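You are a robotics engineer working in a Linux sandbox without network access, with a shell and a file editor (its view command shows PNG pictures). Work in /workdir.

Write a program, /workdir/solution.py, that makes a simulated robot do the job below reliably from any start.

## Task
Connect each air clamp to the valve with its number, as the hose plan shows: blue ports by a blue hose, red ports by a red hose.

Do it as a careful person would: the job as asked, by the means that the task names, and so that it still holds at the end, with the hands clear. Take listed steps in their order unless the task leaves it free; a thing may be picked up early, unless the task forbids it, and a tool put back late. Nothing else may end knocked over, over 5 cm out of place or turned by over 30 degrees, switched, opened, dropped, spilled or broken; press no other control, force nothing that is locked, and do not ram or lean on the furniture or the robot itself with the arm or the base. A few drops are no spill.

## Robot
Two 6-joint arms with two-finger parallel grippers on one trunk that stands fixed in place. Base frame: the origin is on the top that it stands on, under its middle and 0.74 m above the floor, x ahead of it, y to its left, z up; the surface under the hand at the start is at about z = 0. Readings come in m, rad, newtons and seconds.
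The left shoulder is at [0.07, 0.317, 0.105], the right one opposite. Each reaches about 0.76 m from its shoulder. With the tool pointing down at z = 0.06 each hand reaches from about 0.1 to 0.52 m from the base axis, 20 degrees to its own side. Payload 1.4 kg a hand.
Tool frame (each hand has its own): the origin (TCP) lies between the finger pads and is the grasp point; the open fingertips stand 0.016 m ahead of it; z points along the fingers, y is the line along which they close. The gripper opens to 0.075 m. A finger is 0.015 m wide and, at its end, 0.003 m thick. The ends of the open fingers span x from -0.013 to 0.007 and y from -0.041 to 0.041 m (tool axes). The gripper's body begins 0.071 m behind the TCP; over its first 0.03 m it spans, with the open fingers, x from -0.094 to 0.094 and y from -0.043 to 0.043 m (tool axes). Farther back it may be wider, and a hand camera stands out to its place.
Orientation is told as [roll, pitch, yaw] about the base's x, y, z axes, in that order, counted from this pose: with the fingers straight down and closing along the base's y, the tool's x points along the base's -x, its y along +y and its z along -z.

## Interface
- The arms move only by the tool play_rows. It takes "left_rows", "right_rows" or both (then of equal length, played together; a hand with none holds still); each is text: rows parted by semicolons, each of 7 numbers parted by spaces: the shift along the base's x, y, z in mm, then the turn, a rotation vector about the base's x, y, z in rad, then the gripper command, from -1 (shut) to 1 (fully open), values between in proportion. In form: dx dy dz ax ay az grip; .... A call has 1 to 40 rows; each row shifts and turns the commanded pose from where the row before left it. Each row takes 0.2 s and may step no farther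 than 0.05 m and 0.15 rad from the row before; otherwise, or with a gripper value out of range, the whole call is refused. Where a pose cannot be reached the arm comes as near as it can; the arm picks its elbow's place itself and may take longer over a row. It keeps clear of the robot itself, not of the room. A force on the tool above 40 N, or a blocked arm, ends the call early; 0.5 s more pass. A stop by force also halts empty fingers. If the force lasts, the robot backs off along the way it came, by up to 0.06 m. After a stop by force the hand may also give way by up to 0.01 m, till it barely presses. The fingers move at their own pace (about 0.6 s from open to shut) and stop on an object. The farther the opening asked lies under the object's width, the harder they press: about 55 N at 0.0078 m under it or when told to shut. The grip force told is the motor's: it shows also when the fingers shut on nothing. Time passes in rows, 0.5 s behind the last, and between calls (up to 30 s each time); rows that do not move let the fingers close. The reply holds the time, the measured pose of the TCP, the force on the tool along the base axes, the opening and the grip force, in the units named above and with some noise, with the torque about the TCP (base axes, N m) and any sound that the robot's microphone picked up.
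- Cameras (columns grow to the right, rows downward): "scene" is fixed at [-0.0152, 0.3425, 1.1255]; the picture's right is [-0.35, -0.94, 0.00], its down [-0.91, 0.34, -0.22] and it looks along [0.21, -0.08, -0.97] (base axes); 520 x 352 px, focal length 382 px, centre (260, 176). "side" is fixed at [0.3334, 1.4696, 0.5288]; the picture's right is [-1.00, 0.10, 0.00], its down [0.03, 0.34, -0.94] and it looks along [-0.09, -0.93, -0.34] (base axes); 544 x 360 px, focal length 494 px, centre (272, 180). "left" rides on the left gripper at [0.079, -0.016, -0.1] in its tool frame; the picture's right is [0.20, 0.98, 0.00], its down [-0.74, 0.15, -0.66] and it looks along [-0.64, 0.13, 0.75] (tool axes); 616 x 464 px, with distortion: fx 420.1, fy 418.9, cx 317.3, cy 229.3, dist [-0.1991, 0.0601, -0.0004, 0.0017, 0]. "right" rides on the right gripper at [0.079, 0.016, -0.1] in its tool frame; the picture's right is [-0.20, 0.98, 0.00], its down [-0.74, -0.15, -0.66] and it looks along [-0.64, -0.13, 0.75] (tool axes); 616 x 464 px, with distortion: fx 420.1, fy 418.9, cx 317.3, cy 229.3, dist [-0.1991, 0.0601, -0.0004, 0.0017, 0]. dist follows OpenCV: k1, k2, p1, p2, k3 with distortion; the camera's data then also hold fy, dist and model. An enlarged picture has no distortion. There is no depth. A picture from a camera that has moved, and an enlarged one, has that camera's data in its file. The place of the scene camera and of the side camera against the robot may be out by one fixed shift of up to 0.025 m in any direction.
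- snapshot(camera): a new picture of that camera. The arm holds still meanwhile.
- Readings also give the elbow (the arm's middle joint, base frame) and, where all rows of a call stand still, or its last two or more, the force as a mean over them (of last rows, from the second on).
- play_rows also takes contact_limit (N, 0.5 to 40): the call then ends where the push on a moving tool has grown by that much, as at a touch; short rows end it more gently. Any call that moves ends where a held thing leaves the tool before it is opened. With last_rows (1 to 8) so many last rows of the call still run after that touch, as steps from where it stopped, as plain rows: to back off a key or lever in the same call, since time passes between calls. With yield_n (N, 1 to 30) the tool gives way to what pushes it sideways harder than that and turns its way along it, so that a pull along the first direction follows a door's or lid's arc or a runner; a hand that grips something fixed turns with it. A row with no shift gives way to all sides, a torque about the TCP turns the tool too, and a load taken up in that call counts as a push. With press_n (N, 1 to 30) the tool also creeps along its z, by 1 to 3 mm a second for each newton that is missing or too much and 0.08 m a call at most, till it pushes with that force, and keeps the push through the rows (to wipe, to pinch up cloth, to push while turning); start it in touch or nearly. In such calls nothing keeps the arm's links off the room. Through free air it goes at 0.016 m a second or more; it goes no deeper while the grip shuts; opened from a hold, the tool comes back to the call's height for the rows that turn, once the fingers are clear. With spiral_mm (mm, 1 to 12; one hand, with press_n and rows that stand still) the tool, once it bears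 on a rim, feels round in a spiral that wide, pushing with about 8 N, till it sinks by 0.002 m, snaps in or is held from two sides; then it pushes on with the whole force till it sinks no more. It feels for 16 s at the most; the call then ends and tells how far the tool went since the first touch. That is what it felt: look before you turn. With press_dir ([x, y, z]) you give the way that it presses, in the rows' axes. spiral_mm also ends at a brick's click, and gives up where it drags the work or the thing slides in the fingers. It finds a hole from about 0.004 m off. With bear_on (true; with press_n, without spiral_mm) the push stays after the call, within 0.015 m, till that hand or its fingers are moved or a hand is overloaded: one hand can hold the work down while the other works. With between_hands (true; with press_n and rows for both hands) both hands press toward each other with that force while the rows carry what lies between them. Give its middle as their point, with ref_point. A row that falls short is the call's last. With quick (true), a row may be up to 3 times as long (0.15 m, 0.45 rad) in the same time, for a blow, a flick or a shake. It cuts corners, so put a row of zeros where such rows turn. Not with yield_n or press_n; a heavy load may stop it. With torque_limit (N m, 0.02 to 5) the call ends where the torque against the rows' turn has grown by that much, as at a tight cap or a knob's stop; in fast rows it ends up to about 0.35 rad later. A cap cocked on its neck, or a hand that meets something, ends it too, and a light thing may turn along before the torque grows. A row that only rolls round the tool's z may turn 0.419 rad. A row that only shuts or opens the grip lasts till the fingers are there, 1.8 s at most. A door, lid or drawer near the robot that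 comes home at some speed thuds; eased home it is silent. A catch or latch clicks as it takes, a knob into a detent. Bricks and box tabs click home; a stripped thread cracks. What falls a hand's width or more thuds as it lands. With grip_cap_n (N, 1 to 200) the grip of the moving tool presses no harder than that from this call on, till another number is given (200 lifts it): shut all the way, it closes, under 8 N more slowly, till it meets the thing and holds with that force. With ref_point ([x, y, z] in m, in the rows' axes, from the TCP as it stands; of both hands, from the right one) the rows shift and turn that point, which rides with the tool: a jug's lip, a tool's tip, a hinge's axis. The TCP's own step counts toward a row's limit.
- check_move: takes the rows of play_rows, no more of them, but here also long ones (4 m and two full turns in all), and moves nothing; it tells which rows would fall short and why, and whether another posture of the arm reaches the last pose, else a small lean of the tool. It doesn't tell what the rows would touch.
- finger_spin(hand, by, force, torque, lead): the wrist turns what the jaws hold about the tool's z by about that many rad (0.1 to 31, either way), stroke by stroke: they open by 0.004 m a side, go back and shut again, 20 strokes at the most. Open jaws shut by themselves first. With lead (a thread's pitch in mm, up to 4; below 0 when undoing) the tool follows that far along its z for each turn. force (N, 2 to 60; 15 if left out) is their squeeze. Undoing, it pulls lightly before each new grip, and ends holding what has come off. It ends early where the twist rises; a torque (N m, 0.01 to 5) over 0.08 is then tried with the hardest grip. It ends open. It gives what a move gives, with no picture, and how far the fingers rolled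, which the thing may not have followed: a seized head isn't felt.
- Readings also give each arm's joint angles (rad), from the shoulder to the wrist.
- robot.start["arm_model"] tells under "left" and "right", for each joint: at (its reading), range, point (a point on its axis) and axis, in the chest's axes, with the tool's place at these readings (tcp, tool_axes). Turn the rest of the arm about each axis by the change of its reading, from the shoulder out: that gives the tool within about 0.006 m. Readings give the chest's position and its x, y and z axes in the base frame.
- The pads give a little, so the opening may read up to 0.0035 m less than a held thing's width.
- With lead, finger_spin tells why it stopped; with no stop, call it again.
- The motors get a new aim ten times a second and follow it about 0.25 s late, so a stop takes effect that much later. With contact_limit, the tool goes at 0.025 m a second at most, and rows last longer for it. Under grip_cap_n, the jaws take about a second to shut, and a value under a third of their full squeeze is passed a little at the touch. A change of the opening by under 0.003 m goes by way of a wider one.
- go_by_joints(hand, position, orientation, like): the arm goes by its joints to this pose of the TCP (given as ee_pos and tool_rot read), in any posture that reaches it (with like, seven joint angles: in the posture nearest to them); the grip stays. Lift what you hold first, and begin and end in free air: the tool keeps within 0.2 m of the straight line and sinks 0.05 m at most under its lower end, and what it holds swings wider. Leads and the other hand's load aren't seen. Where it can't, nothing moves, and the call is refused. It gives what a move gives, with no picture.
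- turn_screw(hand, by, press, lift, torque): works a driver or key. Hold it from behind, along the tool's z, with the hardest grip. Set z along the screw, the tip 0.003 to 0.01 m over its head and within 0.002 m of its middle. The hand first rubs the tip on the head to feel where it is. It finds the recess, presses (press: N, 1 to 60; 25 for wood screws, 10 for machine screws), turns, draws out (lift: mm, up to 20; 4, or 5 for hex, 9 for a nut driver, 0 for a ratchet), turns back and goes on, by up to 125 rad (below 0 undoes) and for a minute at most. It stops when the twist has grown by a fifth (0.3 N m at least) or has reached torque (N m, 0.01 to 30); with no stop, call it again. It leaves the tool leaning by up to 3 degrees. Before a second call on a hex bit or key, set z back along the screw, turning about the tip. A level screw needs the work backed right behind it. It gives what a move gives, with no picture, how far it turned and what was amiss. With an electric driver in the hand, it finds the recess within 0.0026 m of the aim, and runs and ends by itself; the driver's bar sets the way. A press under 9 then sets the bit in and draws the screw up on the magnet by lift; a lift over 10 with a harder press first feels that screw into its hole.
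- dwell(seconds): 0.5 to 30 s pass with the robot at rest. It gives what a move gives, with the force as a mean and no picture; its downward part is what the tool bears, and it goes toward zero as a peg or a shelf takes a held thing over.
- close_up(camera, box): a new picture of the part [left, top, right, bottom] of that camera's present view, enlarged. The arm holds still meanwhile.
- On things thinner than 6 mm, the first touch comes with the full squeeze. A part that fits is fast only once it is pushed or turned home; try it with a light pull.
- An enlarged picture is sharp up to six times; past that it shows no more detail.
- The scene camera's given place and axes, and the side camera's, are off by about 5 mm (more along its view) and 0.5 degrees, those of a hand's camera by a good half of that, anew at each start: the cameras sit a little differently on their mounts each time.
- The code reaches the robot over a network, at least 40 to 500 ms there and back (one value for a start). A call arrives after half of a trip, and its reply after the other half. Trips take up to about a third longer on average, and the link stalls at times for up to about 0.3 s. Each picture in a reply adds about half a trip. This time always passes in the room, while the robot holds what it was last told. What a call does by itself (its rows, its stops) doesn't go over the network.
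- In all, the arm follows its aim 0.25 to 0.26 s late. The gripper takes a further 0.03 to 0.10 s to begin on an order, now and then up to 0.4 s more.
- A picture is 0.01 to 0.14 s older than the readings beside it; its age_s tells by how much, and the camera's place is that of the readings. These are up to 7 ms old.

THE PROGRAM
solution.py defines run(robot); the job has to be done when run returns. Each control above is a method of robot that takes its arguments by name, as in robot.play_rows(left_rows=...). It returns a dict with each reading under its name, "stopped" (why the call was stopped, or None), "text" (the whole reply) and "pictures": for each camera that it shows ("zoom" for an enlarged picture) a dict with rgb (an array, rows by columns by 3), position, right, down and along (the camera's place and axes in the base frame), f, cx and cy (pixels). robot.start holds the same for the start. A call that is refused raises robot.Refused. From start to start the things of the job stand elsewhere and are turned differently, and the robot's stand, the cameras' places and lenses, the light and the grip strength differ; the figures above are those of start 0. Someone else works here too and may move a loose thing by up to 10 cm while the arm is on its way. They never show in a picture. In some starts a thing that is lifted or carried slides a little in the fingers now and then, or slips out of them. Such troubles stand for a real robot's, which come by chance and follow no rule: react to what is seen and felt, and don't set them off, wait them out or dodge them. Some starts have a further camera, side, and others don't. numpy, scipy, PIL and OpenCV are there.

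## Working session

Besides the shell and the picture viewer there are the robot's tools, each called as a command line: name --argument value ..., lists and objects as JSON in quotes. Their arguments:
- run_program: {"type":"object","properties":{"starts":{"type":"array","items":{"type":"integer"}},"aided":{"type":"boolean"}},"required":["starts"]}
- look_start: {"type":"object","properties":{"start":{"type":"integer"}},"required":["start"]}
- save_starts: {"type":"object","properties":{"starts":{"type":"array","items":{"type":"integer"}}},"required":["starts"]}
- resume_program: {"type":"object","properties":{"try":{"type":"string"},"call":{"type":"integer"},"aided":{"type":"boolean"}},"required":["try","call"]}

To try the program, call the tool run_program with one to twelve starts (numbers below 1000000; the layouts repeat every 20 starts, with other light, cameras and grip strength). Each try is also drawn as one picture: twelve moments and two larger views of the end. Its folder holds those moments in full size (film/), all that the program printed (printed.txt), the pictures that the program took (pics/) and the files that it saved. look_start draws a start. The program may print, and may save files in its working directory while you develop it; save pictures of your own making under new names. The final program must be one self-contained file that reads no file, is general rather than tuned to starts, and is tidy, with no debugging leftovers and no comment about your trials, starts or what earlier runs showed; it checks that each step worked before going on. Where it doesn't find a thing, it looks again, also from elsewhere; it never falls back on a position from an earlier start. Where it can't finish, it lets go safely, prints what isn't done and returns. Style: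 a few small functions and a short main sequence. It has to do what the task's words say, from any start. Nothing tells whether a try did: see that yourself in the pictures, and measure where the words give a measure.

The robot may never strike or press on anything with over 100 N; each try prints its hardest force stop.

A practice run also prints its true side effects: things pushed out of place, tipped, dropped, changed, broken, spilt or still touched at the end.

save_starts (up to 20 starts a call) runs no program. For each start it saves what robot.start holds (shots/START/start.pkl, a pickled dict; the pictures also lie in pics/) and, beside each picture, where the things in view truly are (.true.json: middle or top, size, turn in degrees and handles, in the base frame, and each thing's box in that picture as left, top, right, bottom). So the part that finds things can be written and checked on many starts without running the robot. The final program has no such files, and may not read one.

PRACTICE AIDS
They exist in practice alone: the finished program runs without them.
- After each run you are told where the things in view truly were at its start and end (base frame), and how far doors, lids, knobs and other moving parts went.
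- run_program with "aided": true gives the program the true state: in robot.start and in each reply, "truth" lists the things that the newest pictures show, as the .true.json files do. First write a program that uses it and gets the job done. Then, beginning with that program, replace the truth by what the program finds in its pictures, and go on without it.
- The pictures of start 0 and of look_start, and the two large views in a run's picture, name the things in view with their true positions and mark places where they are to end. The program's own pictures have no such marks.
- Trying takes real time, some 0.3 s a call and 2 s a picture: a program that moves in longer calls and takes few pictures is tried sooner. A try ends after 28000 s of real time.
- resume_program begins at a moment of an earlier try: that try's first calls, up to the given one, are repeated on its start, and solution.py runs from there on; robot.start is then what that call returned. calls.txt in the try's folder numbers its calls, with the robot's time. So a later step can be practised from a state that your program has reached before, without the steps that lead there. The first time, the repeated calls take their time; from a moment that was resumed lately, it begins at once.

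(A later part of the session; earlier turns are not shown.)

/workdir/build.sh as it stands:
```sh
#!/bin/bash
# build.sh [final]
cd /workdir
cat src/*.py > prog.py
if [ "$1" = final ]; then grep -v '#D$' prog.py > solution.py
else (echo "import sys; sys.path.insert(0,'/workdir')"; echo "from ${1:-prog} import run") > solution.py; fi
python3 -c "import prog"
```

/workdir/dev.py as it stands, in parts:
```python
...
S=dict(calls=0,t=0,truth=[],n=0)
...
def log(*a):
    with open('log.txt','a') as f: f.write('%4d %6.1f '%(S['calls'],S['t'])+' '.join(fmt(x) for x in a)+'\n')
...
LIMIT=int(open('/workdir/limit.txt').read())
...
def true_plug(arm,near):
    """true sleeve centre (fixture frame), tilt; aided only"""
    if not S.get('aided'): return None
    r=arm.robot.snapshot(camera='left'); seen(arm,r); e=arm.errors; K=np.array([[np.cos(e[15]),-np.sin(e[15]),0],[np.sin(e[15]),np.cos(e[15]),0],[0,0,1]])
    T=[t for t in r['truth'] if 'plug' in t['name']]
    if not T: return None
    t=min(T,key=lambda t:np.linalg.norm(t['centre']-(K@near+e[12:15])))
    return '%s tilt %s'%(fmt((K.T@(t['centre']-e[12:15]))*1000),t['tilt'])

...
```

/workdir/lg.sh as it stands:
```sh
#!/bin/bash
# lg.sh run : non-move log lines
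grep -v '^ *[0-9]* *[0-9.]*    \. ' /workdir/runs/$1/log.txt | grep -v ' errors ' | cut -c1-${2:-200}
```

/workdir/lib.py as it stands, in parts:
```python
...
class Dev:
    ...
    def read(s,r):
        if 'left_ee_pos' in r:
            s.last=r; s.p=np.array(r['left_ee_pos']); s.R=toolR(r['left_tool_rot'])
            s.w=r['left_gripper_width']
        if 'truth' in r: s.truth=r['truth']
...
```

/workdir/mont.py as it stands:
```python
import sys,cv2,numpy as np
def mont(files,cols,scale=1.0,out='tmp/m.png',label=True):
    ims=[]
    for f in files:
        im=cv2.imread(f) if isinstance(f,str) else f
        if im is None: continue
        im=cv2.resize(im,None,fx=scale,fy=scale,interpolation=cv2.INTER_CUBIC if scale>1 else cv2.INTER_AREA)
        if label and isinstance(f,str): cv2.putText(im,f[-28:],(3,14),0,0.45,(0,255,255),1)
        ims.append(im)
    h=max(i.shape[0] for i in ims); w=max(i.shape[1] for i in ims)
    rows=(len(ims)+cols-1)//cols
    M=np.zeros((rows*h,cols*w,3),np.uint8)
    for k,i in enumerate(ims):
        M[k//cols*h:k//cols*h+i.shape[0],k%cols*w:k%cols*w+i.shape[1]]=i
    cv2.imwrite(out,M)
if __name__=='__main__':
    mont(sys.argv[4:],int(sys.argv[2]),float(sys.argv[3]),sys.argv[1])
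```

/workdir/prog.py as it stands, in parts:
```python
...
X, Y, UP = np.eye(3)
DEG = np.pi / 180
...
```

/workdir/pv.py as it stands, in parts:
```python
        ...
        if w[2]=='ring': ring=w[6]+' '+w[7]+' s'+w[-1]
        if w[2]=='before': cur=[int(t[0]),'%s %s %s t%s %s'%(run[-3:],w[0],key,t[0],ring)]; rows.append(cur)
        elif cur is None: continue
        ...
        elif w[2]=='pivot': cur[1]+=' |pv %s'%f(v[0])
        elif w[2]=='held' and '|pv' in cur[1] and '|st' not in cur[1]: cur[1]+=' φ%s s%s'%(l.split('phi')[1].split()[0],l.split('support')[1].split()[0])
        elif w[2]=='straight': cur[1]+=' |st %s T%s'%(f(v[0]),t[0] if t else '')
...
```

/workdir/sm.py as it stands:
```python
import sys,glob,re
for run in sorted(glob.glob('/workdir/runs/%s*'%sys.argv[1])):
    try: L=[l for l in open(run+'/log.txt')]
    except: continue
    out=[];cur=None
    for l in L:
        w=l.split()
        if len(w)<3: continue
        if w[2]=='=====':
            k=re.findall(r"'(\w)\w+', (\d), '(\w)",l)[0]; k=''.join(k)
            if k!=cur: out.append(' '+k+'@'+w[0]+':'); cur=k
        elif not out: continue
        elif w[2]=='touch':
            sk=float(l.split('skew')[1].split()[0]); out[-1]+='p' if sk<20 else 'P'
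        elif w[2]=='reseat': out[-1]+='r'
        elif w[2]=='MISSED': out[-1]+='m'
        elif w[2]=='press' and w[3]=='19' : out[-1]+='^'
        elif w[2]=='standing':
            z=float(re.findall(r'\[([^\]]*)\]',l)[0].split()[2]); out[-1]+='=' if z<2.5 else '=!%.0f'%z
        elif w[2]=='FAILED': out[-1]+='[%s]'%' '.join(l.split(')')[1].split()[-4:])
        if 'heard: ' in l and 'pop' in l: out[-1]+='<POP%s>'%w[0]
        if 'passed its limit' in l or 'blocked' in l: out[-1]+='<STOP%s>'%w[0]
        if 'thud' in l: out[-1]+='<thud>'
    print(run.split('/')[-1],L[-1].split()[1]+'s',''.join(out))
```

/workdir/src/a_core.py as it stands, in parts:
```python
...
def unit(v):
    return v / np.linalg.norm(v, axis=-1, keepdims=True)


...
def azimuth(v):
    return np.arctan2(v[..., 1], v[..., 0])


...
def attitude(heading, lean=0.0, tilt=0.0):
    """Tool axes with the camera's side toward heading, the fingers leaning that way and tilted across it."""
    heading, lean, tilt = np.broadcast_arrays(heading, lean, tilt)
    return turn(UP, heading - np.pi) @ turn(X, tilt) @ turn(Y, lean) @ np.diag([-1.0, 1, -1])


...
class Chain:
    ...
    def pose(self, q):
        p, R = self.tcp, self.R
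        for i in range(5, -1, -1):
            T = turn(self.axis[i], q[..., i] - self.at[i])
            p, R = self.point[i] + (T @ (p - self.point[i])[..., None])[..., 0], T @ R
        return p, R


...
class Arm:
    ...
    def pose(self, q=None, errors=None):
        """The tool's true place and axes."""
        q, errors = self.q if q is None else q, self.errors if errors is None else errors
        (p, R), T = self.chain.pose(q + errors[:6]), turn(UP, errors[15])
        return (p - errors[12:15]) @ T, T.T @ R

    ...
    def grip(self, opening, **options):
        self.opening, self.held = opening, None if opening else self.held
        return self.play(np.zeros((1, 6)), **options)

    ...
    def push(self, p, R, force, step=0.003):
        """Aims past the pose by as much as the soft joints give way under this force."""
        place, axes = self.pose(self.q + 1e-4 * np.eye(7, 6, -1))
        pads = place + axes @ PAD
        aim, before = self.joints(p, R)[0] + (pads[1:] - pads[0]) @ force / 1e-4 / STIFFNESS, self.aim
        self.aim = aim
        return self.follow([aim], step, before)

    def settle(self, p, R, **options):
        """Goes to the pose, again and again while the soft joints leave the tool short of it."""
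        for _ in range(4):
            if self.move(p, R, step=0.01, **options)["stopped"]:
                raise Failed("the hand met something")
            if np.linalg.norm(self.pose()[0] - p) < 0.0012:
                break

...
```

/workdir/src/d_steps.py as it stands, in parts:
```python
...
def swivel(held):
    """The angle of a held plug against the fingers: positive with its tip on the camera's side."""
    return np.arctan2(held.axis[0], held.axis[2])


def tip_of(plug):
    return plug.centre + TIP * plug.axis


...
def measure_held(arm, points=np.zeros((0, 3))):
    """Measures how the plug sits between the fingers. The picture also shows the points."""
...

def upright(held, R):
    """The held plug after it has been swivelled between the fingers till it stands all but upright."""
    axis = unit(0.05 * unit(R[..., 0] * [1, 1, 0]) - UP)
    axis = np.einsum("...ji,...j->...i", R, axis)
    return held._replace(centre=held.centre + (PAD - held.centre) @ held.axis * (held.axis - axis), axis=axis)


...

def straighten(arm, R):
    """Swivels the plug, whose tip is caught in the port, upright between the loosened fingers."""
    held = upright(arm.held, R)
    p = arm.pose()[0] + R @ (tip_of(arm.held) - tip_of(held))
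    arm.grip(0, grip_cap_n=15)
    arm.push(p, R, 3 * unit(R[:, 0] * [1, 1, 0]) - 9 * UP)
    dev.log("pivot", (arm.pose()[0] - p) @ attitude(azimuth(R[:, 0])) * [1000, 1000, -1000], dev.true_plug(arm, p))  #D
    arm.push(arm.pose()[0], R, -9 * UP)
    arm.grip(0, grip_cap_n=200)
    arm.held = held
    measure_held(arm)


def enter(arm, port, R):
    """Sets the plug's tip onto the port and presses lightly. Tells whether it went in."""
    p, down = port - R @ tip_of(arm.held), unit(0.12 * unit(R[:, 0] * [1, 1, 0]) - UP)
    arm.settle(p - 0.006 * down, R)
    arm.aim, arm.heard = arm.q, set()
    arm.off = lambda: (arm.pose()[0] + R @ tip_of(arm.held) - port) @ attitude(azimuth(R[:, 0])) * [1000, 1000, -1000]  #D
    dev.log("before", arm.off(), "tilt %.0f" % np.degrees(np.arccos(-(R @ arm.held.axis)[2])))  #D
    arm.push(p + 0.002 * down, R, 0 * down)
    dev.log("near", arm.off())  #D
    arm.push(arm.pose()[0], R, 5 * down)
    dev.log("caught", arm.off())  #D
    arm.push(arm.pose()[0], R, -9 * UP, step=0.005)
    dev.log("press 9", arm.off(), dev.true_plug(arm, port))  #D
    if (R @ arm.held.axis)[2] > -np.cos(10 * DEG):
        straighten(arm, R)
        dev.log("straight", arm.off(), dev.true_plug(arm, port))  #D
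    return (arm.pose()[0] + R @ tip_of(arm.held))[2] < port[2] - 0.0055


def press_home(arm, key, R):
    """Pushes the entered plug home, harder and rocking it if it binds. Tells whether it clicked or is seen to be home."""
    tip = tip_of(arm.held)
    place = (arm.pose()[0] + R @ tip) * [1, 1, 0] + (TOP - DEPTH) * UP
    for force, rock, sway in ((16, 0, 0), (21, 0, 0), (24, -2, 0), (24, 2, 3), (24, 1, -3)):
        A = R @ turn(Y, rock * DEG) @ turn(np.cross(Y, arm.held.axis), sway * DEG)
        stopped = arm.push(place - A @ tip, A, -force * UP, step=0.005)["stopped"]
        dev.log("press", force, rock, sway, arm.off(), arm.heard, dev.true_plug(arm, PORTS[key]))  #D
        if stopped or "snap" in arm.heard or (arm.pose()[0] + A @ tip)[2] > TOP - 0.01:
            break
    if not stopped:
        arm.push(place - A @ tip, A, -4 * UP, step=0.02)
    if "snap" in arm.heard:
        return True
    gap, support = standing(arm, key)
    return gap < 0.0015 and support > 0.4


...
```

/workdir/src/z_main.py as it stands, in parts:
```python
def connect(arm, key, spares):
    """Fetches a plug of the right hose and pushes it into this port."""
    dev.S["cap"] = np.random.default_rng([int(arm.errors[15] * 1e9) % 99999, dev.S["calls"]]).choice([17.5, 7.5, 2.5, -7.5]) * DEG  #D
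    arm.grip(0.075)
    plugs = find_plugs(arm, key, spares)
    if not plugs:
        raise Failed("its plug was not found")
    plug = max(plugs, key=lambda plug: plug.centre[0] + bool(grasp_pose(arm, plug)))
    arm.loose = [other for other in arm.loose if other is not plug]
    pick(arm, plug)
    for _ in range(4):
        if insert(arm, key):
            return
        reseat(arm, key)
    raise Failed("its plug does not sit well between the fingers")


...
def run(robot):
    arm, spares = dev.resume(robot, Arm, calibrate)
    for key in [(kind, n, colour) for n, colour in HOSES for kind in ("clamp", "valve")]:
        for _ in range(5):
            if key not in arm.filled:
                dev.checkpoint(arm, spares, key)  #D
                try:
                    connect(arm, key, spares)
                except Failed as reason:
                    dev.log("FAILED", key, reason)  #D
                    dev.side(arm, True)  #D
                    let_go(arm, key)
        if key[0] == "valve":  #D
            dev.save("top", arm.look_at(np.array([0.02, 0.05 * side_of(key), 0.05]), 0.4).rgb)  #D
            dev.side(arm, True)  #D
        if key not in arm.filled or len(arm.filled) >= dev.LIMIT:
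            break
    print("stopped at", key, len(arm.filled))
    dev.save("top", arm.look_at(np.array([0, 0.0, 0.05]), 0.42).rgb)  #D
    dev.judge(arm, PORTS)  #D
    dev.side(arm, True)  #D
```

```bash
cd /workdir && python3 - <<'E'
s=open('src/d_steps.py').read()
a=s.index('def straighten'); b=s.index('def press_home')
s=s[:a]+'''def straighten(arm, R):
    """Swivels the plug, whose tip is caught in the port, upright between the loosened fingers."""
    held = upright(arm.held, R)
    p = arm.pose()[0] + R @ (tip_of(arm.held) - tip_of(held))
    arm.grip(0, grip_cap_n=dev.S["soft"])
    arm.push(p, R, 8 * downward(R, 1.1))
    dev.log("pivot", (arm.pose()[0] - p) @ attitude(azimuth(R[:, 0])) * [1000, 1000, -1000], dev.true_plug(arm, p))  #D
    arm.grip(0, grip_cap_n=200)
    arm.push(arm.pose()[0], R, 8 * downward(R, 0.2))
    arm.held = held
    measure_held(arm)


def enter(arm, port, R):
    """Sets the plug's tip onto the port, presses lightly and stands the plug upright. Tells whether it went in."""
    p, slope = port - R @ tip_of(arm.held), np.tan(tilt_of(arm.held, R))
    arm.settle(p - 0.006 * downward(R, 0.12), R)
    arm.aim, arm.heard = arm.q, set()
    arm.off = lambda: (arm.pose()[0] + R @ tip_of(arm.held) - port) @ attitude(azimuth(R[:, 0])) * [1000, 1000, -1000]  #D
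    dev.log("before", arm.off(), "tilt %.0f" % np.degrees(np.arccos(-(R @ arm.held.axis)[2])), "soft", dev.S["soft"])  #D
    arm.push(p + 0.002 * downward(R, 0.12), R, 0 * UP)
    dev.log("near", arm.off())  #D
    arm.push(arm.pose()[0], R, 5 * downward(R, 0.12))
    dev.log("caught", arm.off())  #D
    arm.push(arm.pose()[0], R, 8 * downward(R, slope), step=0.005)
    dev.log("press 9", arm.off(), dev.true_plug(arm, port))  #D
    for _ in range(2):
        if tilt_of(arm.held, R) > 10 * DEG:
            straighten(arm, R)
            dev.log("straight", arm.off(), dev.true_plug(arm, port))  #D
    return (arm.pose()[0] + R @ tip_of(arm.held))[2] < port[2] - 0.0055 and tilt_of(arm.held, R) < 15 * DEG


'''+s[b:]
s=s.replace('''def upright(held, R):''','''def downward(R, slope):
    """A step down that also goes to the camera's side by slope."""
    return slope * unit(R[..., 0] * [1, 1, 0]) - UP


def tilt_of(held, R):
    return swivel(held) + np.arcsin(R[2, 0])


def upright(held, R):''')
s=s.replace('''    axis = unit(0.05 * unit(R[..., 0] * [1, 1, 0]) - UP)
    axis = np.einsum("...ji,...j->...i", R, axis)
''','''    axis = -R[..., 2, :]
''')
s=s.replace('''stopped = arm.push(place - A @ tip, A, -force * UP, step=0.005)["stopped"]''','''stopped = arm.push(place - A @ tip, A, force * downward(R, 0.2), step=0.005)["stopped"]''')
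open('src/d_steps.py','w').write(s)
s=open('src/z_main.py').read()
s=s.replace("choice([17.5, 7.5, 2.5, -7.5]) * DEG  #D","choice([17.5, 12.5, 7.5, 2.5]) * DEG; dev.S['soft'] = [7, 11][dev.S['calls'] % 2]  #D")
s=s.replace("if key not in arm.filled:\n                dev.check","if key not in arm.filled and dev.S['t'] < dev.TIME:\n                dev.check")
open('src/z_main.py','w').write(s)
s=open('dev.py').read()
s=s.replace("PHI=105","PHI=92; TIME=220")
s=s.replace("    if not S.get('aided'): return\n    T=[]","    if not S.get('aided') or LIMIT<8: return\n    T=[]")
open('dev.py','w').write(s)
s=open('pv.py').read()
s=s.replace("w[0],key,t[0],ring)","w[0],key,t[0],ring+' g'+w[-1])").replace("and '|pv' in cur[1] and '|st' not in cur[1]","and cur[1].split('|')[-1].startswith('pv')")
open('pv.py','w').write(s)
E
./build.sh
```

```text
(no output)
```

run_program --starts '[120,121,122,123,124,125]' --aided true

```text
start 120: the program ran to its end; ended at 240 s after 177 calls; force stops 0; side effects: none; picture: runs/036_start120/film.png
truly, at the start (base frame, m): blue clamp hose middle [0.164, 0.512, 0.003]; blue hose plug middle [0.128, 0.403, 0.007], turned 172.0 degrees; blue hose plug middle [0.168, 0.398, 0.007], turned 172.0 degrees; red clamp hose middle [0.336, 0.607, 0.003]; red hose plug middle [0.293, 0.501, 0.007], turned 165.0 degrees; red hose plug middle [0.333, 0.493, 0.007], turned 169.0 degrees; blue clamp hose middle [0.402, 0.596, 0.003]; blue hose plug middle [0.386, 0.484, 0.007], turned 178.0 degrees; blue hose plug middle [0.424, 0.482, 0.007], turned -177.0 degrees; red clamp hose middle [0.52, 0.646, 0.003]; red hose plug middle [0.472, 0.542, 0.007], turned 165.0 degrees; red hose plug middle [0.511, 0.532, 0.007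], turned 165.0 degrees; blue clamp hose middle [0.209, -0.124, 0.003]; blue hose plug middle [0.162, -0.021, 0.007], turned 16.0 degrees; blue hose plug middle [0.2, -0.008, 0.007], turned 15.0 degrees; red clamp hose middle [0.294, -0.137, 0.003]
truly, at the end (base frame, m): blue clamp hose middle [0.164, 0.512, 0.003]; blue hose plug middle [0.128, 0.403, 0.007], turned 172.0 degrees; blue hose plug middle [0.168, 0.398, 0.007], turned 172.0 degrees; red clamp hose middle [0.429, 0.443, 0.111]; red hose plug middle [0.365, 0.411, 0.055], turned 34.0 degrees; red hose plug middle [0.368, 0.443, 0.024], turned 47.0 degrees; blue clamp hose middle [0.402, 0.596, 0.003]; blue hose plug middle [0.386, 0.484, 0.007], turned 178.0 degrees; blue hose plug middle [0.424, 0.482, 0.007], turned -177.0 degrees; red clamp hose middle [0.52, 0.646, 0.003]; red hose plug middle [0.472, 0.542, 0.007], turned 165.0 degrees; red hose plug middle [0.511, 0.532, 0.007], turned 165.0 degrees; blue clamp hose middle [0.209, -0.124, 0.003]; blue hose plug middle [0.162, -0.021, 0.007], turned 16.0 degrees; blue hose plug middle [0.2, -0.008, 0.007], turned 15.0 degrees; red clamp hose middle [0.294, -0.137, 0.003]
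stopped at ('valve', 1, 'red') 1

start 121: the program ran to its end; ended at 303 s after 208 calls; force stops 0; side effects: none; picture: runs/036_start121/film.png
truly, at the start (base frame, m): blue clamp hose middle [0.193, 0.622, 0.003]; blue hose plug middle [0.148, 0.516, 0.007], turned 167.0 degrees; blue hose plug middle [0.187, 0.507, 0.007], turned 167.0 degrees; red clamp hose middle [0.38, 0.618, 0.004]; red hose plug middle [0.303, 0.532, 0.007], turned 153.0 degrees; red hose plug middle [0.34, 0.51, 0.007], turned 147.0 degrees; blue clamp hose middle [0.392, 0.64, 0.005]; blue hose plug middle [0.393, 0.524, 0.007], turned -171.0 degrees; blue hose plug middle [0.432, 0.534, 0.007], turned -168.0 degrees; red clamp hose middle [0.51, 0.636, 0.003]; red hose plug middle [0.487, 0.524, 0.007], turned 178.0 degrees; red hose plug middle [0.527, 0.523, 0.007], turned 178.0 degrees; blue clamp hose middle [0.182, 0.022, 0.003]; blue hose plug middle [0.097, 0.099, 0.007], turned 38.0 degrees; blue hose plug middle [0.129, 0.123, 0.007], turned 38.0 degrees; red clamp hose middle [0.336, -0.107, 0.003]
truly, at the end (base frame, m): blue clamp hose middle [0.197, 0.62, 0.003]; blue hose plug middle [0.148, 0.516, 0.007], turned 167.0 degrees; blue hose plug middle [0.183, 0.507, 0.007], turned 160.0 degrees; red clamp hose middle [0.37, 0.421, 0.04]; red hose plug middle [0.365, 0.411, 0.056], turned -133.0 degrees; red hose plug middle [0.407, 0.354, 0.019], turned 150.0 degrees; blue clamp hose middle [0.349, 0.464, 0.013]; blue hose plug middle [0.46, 0.467, 0.007], turned -83.0 degrees; blue hose plug middle [0.458, 0.502, 0.007], turned -81.0 degrees; red clamp hose middle [0.51, 0.636, 0.003]; red hose plug middle [0.488, 0.524, 0.007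], turned -179.0 degrees; red hose plug middle [0.527, 0.523, 0.007], turned 178.0 degrees; blue clamp hose middle [0.182, 0.022, 0.003]; blue hose plug middle [0.097, 0.099, 0.007], turned 38.0 degrees; blue hose plug middle [0.129, 0.123, 0.007], turned 38.0 degrees; red clamp hose middle [0.336, -0.107, 0.003]
stopped at ('valve', 1, 'red') 1

start 122: the program ran to its end; ended at 280 s after 178 calls; force stops 0; side effects: none; picture: runs/036_start122/film.png
truly, at the start (base frame, m): blue clamp hose middle [0.127, 0.608, 0.003]; blue hose plug middle [0.154, 0.497, 0.007], turned -156.0 degrees; blue hose plug middle [0.191, 0.513, 0.007], turned -156.0 degrees; red clamp hose middle [0.264, 0.616, 0.003]; red hose plug middle [0.3, 0.507, 0.007], turned -151.0 degrees; red hose plug middle [0.336, 0.527, 0.007], turned -151.0 degrees; blue clamp hose middle [0.41, 0.63, 0.003]; blue hose plug middle [0.389, 0.517, 0.007], turned 179.0 degrees; blue hose plug middle [0.429, 0.517, 0.007], turned 179.0 degrees; red clamp hose middle [0.497, 0.646, 0.003]; red hose plug middle [0.499, 0.531, 0.007], turned -169.0 degrees; red hose plug middle [0.538, 0.539, 0.007], turned -169.0 degrees; blue clamp hose middle [0.084, -0.015, 0.003]; blue hose plug middle [0.129, 0.09, 0.007], turned -34.0 degrees; blue hose plug middle [0.163, 0.068, 0.007], turned -34.0 degrees; red clamp hose middle [0.245, -0.1, 0.003]
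truly, at the end (base frame, m): blue clamp hose middle [0.127, 0.608, 0.003]; blue hose plug middle [0.154, 0.497, 0.007], turned -156.0 degrees; blue hose plug middle [0.191, 0.513, 0.007], turned -156.0 degrees; red clamp hose middle [0.422, 0.491, 0.059]; red hose plug middle [0.323, 0.474, 0.007], turned -45.0 degrees; red hose plug middle [0.365, 0.412, 0.062], turned 87.0 degrees; blue clamp hose middle [0.411, 0.63, 0.003]; blue hose plug middle [0.389, 0.517, 0.007], turned 176.0 degrees; blue hose plug middle [0.429, 0.516, 0.007], turned 179.0 degrees; red clamp hose middle [0.497, 0.646, 0.003]; red hose plug middle [0.499, 0.531, 0.007], turned -169.0 degrees; red hose plug middle [0.538, 0.539, 0.007], turned -169.0 degrees; blue clamp hose middle [0.084, -0.015, 0.003]; blue hose plug middle [0.129, 0.09, 0.007], turned -34.0 degrees; blue hose plug middle [0.163, 0.068, 0.007], turned -34.0 degrees; red clamp hose middle [0.245, -0.1, 0.003]
stopped at ('clamp', 1, 'red') 0

start 123: the program ran to its end; ended at 232 s after 145 calls; force stops 0; side effects: none; picture: runs/036_start123/film.png
truly, at the start (base frame, m): blue clamp hose middle [0.116, 0.59, 0.003]; blue hose plug middle [0.161, 0.484, 0.007], turned -147.0 degrees; blue hose plug middle [0.195, 0.506, 0.007], turned -147.0 degrees; red clamp hose middle [0.298, 0.653, 0.003]; red hose plug middle [0.272, 0.541, 0.007], turned 177.0 degrees; red hose plug middle [0.312, 0.539, 0.007], turned 177.0 degrees; blue clamp hose middle [0.385, 0.615, 0.003]; blue hose plug middle [0.394, 0.5, 0.007], turned -165.0 degrees; blue hose plug middle [0.433, 0.511, 0.007], turned -165.0 degrees; red clamp hose middle [0.55, 0.615, 0.003]; red hose plug middle [0.531, 0.502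, 0.007], turned -179.0 degrees; red hose plug middle [0.571, 0.502, 0.007], turned -179.0 degrees; blue clamp hose middle [0.199, -0.129, 0.003]; blue hose plug middle [0.205, -0.015, 0.007], turned 7.0 degrees; red clamp hose middle [0.307, -0.141, 0.003]; red hose plug middle [0.296, -0.026, 0.007], turned -5.0 degrees
truly, at the end (base frame, m): blue clamp hose middle [0.116, 0.59, 0.003]; blue hose plug middle [0.161, 0.484, 0.007], turned -147.0 degrees; blue hose plug middle [0.195, 0.506, 0.007], turned -147.0 degrees; red clamp hose middle [0.455, 0.425, 0.111]; red hose plug middle [0.498, 0.346, 0.055], turned 17.0 degrees; red hose plug middle [0.365, 0.41, 0.055], turned 137.0 degrees; blue clamp hose middle [0.426, 0.609, 0.003]; blue hose plug middle [0.389, 0.497, 0.007], turned 171.0 degrees; blue hose plug middle [0.433, 0.497, 0.007], turned 170.0 degrees; red clamp hose middle [0.55, 0.615, 0.003]; red hose plug middle [0.531, 0.502, 0.007], turned -179.0 degrees; red hose plug middle [0.571, 0.502, 0.007], turned -179.0 degrees; blue clamp hose middle [0.199, -0.129, 0.003]; blue hose plug middle [0.165, -0.02, 0.007], turned 7.0 degrees; blue hose plug middle [0.205, -0.015, 0.007], turned 7.0 degrees; red clamp hose middle [0.307, -0.141, 0.003]
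stopped at ('clamp', 1, 'blue') 2

start 124: the program ran to its end; ended at 286 s after 192 calls; force stops 0; side effects: none; picture: runs/036_start124/film.png
truly, at the start (base frame, m): blue clamp hose middle [0.078, 0.551, 0.003]; blue hose plug middle [0.099, 0.438, 0.007], turned -159.0 degrees; blue hose plug middle [0.136, 0.452, 0.007], turned -159.0 degrees; red clamp hose middle [0.261, 0.61, 0.003]; red hose plug middle [0.296, 0.501, 0.007], turned -152.0 degrees; red hose plug middle [0.331, 0.519, 0.007], turned -152.0 degrees; blue clamp hose middle [0.393, 0.613, 0.003]; blue hose plug middle [0.391, 0.499, 0.007], turned -171.0 degrees; blue hose plug middle [0.43, 0.505, 0.007], turned -171.0 degrees; red clamp hose middle [0.506, 0.64, 0.003]; red hose plug middle [0.5, 0.526, 0.007], turned -173.0 degrees; red hose plug middle [0.54, 0.531, 0.007], turned -173.0 degrees; blue clamp hose middle [0.118, -0.096, 0.003]; blue hose plug middle [0.133, 0.018, 0.007], turned -17.0 degrees; blue hose plug middle [0.171, 0.006, 0.007], turned -17.0 degrees; red clamp hose middle [0.266, -0.14, 0.003]
truly, at the end (base frame, m): blue clamp hose middle [0.078, 0.551, 0.003]; blue hose plug middle [0.099, 0.438, 0.007], turned -159.0 degrees; blue hose plug middle [0.136, 0.452, 0.007], turned -159.0 degrees; red clamp hose middle [0.416, 0.487, 0.042]; red hose plug middle [0.32, 0.465, 0.008], turned -17.0 degrees; red hose plug middle [0.366, 0.412, 0.062], turned 61.0 degrees; blue clamp hose middle [0.393, 0.613, 0.003]; blue hose plug middle [0.391, 0.498, 0.007], turned -172.0 degrees; blue hose plug middle [0.431, 0.505, 0.007], turned -172.0 degrees; red clamp hose middle [0.506, 0.64, 0.003]; red hose plug middle [0.5, 0.526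, 0.007], turned -173.0 degrees; red hose plug middle [0.54, 0.531, 0.007], turned -173.0 degrees; blue clamp hose middle [0.118, -0.096, 0.003]; blue hose plug middle [0.133, 0.018, 0.007], turned -17.0 degrees; blue hose plug middle [0.171, 0.006, 0.007], turned -17.0 degrees; red clamp hose middle [0.266, -0.14, 0.003]
stopped at ('clamp', 1, 'red') 0

start 125: the program ran to its end; ended at 230 s after 138 calls; force stops 0; side effects: none; picture: runs/036_start125/film.png
truly, at the start (base frame, m): blue clamp hose middle [0.11, 0.578, 0.003]; blue hose plug middle [0.115, 0.464, 0.007], turned -168.0 degrees; blue hose plug middle [0.154, 0.472, 0.007], turned -168.0 degrees; red clamp hose middle [0.332, 0.653, 0.003]; red hose plug middle [0.301, 0.543, 0.007], turned 172.0 degrees; red hose plug middle [0.332, 0.539, 0.007], turned 172.0 degrees; blue clamp hose middle [0.396, 0.613, 0.003]; blue hose plug middle [0.394, 0.499, 0.007], turned -175.0 degrees; blue hose plug middle [0.434, 0.505, 0.007], turned -167.0 degrees; red clamp hose middle [0.573, 0.618, 0.003]; red hose plug middle [0.518, 0.517, 0.007], turned 161.0 degrees; red hose plug middle [0.556, 0.504, 0.007], turned 161.0 degrees; blue clamp hose middle [0.168, -0.036, 0.003]; blue hose plug middle [0.11, 0.063, 0.007], turned 20.0 degrees; blue hose plug middle [0.148, 0.076, 0.007], turned 20.0 degrees; red clamp hose middle [0.261, -0.103, 0.003]
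truly, at the end (base frame, m): blue clamp hose middle [0.11, 0.578, 0.003]; blue hose plug middle [0.115, 0.464, 0.007], turned -168.0 degrees; blue hose plug middle [0.154, 0.472, 0.007], turned -168.0 degrees; red clamp hose middle [0.416, 0.487, 0.052]; red hose plug middle [0.309, 0.463, 0.007], turned -41.0 degrees; red hose plug middle [0.365, 0.412, 0.061], turned 74.0 degrees; blue clamp hose middle [0.396, 0.613, 0.003]; blue hose plug middle [0.394, 0.499, 0.007], turned -175.0 degrees; blue hose plug middle [0.434, 0.505, 0.007], turned -167.0 degrees; red clamp hose middle [0.573, 0.618, 0.003]; red hose plug middle [0.518, 0.517, 0.007], turned 161.0 degrees; red hose plug middle [0.556, 0.504, 0.007], turned 161.0 degrees; blue clamp hose middle [0.168, -0.036, 0.003]; blue hose plug middle [0.11, 0.063, 0.007], turned 20.0 degrees; blue hose plug middle [0.148, 0.076, 0.007], turned 20.0 degrees; red clamp hose middle [0.261, -0.103, 0.003]
stopped at ('clamp', 1, 'red') 0
```

```bash
cd /workdir && python3 sm.py 036; python3 pv.py 036
```

```text
036_start120 239.4s  c1r@12:p[out of the fingers]pr= v1r@109:[plug was not found][not where it was][is out of reach][not where it was]
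036_start121 300.5s  c1r@12:p[out of the fingers]pmr[close on the plug]pmr=
036_start122 279.8s  c1r@12:p[out of the fingers]p[the hand met something]pr[close on the plug]pr[close on the plug]
036_start123 230.2s  c1r@12:p[seen between the fingers]p= v1r@85:p= c1b@123:p<thud>[out of the fingers]
036_start124 285.7s  c1r@12:p[out of the fingers]pr[close on the plug]pr[close on the plug]pr[close on the plug]
036_start125 229.2s  c1r@12:p[out of the fingers]p[seen between the fingers]pr[close on the plug]
120 98 c1r t6 h-115 b-55 s0.91 g11 |9 1,-1,-8 T5 ^S OK
121 188 c1r t9 h-115 b-53 s0.90 g11 |9 -0,-0,-6 T8 ^ ^S OK
123 101 v1r t17 h-145 b-55 s0.87 g11 |9 2,-0,-10 T17 |pv 3,-2,-7 φ52 s0.62 |st 2,-2,-18 T5 ^S OK
120 31 c1r t18 h-115 b-55 s0.90 g7 |9 1,-0,-7 T17 |pv 9,1,-13 FAIL
122 31 c1r t18 h-115 b-55 s0.88 g7 |9 1,0,-8 T16 FAIL
121 89 c1r t23 h-120 b-55 s0.76 g7 |9 5,7,-7 T29 |pv 9,8,-14 φ72 s0.11 φ101 s0.39 |st 37,18,-4 T49 |pv 1,2,-6 φ107 s0.43 |st 61,20,-2 T49 MISS
123 67 c1r t23 h-115 b-55 s0.88 g11 |9 2,-0,-7 T21 |pv 5,0,-8 φ50 s0.57 |st 3,0,-12 T7 ^S OK
125 33 c1r t23 h-115 b-55 s0.89 g7 |9 1,2,-7 T22 FAIL
123 30 c1r t28 h-115 b-55 s0.87 g7 |9 2,0,-7 T27 |pv 8,-0,-15 φ74 s0.13 φ78 s0.19 FAIL
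124 33 c1r t28 h-115 b-55 s0.89 g7 |9 5,-1,-6 T27 FAIL
121 32 c1r t31 h-120 b-55 s0.83 g7 |9 2,1,-7 T30 |pv 10,0,-15 FAIL
121 143 c1r t36 h-115 b-55 s0.85 g11 |9 3,2,-6 T35 |pv 7,-0,-12 φ51 s0.34 |st 6,1,-11 T12 ^ ^ ^ ^ ^ MISS
```

```bash
cd /workdir && ./lg.sh 035_start116 150 | grep 'survey\|set down\|lying\|=====\|FAILED' | sed -n 8,24p | cut -c1-140; echo; ./lg.sh 036_start120 150 | awk '$1>=109' | grep -v '^ *1[2-5][0-9].*survey'| cut -c1-150 | head -24; echo; grep -B5 'met something' runs/036_start122/log.txt | cut -c1-180; d=runs/036_start120/dbg; python3 mont.py tmp/m.png 4 0.6 runs/035_start116/dbg/0{1,2,3}*sideW.jpg runs/035_start116/film/0{5,6,7}* $(ls $d/*sideW.jpg | tail -2)  $(ls $d/01[3-7]*fit.jpg | head -3) $(ls runs/035_start114/dbg/*sideW.jpg | tail -1)
```

```text
  71  116.0 set down [-99.6 241.   24. ] h-170 [-2.72  0.14  0.21]
  98  151.4 ===== ('clamp', 1, 'blue')
 101  158.6 survey b(-7,272,8)170 b(-18,232,8)160
 103  161.6 survey b(-7,272,8)170 b(-18,232,8)160 b(33,301,8)-80 b(73,306,8)-80
 105  166.6 lying [ 73.8 301.2  10.2] [ 0.15 -0.99  0.04] 0.78 2 TRUE [0.431, 0.546, 0.007] yaw -172.0 tilt 90 | true-mine [ 2.64  4.96 -9.2
 228  307.8 set down [-80.7 240.   14. ] h-100 [-0.33 -0.41  2.96]
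 236  321.8 set down [-80.6 233.4  18.8] h-100 [ 0.81 -0.37 -1.21]
 244  335.1 set down [-99.6 238.2  20.2] h-100 [ 0.57 -1.58 -2.27]
 328  423.5 ===== ('valve', 1, 'blue')
 331  430.5 survey b(38,244,8)130 b(-28,238,8)160
 333  433.8 survey b(38,244,8)130 b(-28,238,8)160
 335  438.1 survey b(38,244,8)130 b(-28,238,8)160 r(188,276,8)-70 r(149,264,8)-70
 337  441.0 survey b(38,244,8)130 b(-28,238,8)160 r(188,276,8)-70 r(149,264,8)-70
 339  443.5 survey b(38,244,8)130 b(-28,238,8)160 r(188,276,8)-70 r(149,264,8)-70
 341  446.2 survey b(38,244,8)130 b(-28,238,8)160 r(188,276,8)-70 r(149,264,8)-70
 343  449.7 survey b(38,244,8)130 b(-28,238,8)160 r(188,276,8)-70 r(149,264,8)-70
 345  452.9 survey b(38,244,8)130 b(-28,238,8)160 r(188,276,8)-70 r(149,264,8)-70

 109  152.5 standing ('clamp', 1, 'red') [-0.22 -0.72  0.01] 0.63 [  4.  157.9  47.6] tilt 2
 109  152.5 ===== ('valve', 1, 'red')
 112  158.4 survey b(68,241,8)-90 b(31,244,8)-90 r(119,302,8)-100
 114  160.3 survey b(68,241,8)-90 b(31,244,8)-90 r(119,302,8)-100 r(156,294,8)-110
 116  162.6 survey b(68,241,8)-90 b(31,244,8)-90 r(119,302,8)-100 r(156,294,8)-110
 118  165.7 survey b(68,241,8)-90 b(31,244,8)-90 r(119,302,8)-100 r(156,294,8)-110
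 131  181.5 FAILED ('valve', 1, 'red') its plug was not found
 135  184.4 ===== ('valve', 1, 'red')
 142  196.8 lying [ 19.8 183.   10.8] [-0.42  0.88 -0.24] 0.12 0 TRUE [0.368, 0.443, 0.024] yaw 47.0 tilt 10 | true-mine [-10.2   1.3   7.3] mine 25/7
 142  196.8 FAILED ('valve', 1, 'red') the plug is not where it was
 146  199.5 ===== ('valve', 1, 'red')
 149  206.5 FAILED ('valve', 1, 'red') the plug is out of reach
 153  209.8 ===== ('valve', 1, 'red')
 160  217.2 survey b(31,245,8)-90 r(158,293,8)-100 r(119,303,8)-110 b(68,242,8)-90
 162  220.8 survey b(31,245,8)-90 r(158,293,8)-100 r(119,303,8)-110 b(68,242,8)-90
 164  223.2 survey b(31,245,8)-90 r(158,293,8)-100 r(119,303,8)-110 b(68,242,8)-90 r(14,192,8)130
 166  231.0 lying [ 19.2 183.1  10.4] [-0.15  0.97 -0.2 ] 0.14 0 TRUE [0.368, 0.443, 0.024] yaw 47.0 tilt 10 | true-mine [-11.3   0.5   7.4] mine 9/78
 166  231.0 FAILED ('valve', 1, 'red') the plug is not where it was

  70  115.4    . 3 p [-52.8 233.5  57.5] h196 b12 F [-0.3, 0.1, -0.9] M [0.0, -0.02, -0.02] w14.8 g6   
  71  115.4 held [ 4.4 -0.  11.1] phi 80 was 78 support 0.78 TRUE [0.294, 0.479, 0.045] yaw -72.0 tilt 89 | true-mine [15.7  4.9 -5.7] mine -253/93
  72  119.9    . 16 p [ -4.1 133.4 119.9] h245 b-55 F [-0.1, -0.3, 1.2] M [-0.02, 0.05, -0.04] w14.8 g7   
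  73  121.5    . 5 p [ 16.2 163.8  98.7] h245 b-56 F [-1.2, -1.5, 3.6] M [0.0, 0.06, 0.0] w15.0 g6   
  74  122.5    . 1 p [ 12.  164.3  94.6] h245 b-55 F [0.5, 0.7, -0.3] M [-0.03, 0.01, -0.02] w12.8 g6  stopped in row 1 (left hand): the held thing left the tool; the commanded pos
  74  122.5 FAILED ('clamp', 1, 'red') the hand met something[ WARN:0@0.021] global loadsave.cpp:275 findDecoder imread_('runs/035_start116/dbg/01*sideW.jpg'): can't open/read file: check file path/integrity
[ WARN:0@0.021] global loadsave.cpp:275 findDecoder imread_('runs/035_start116/dbg/02*sideW.jpg'): can't open/read file: check file path/integrity
```

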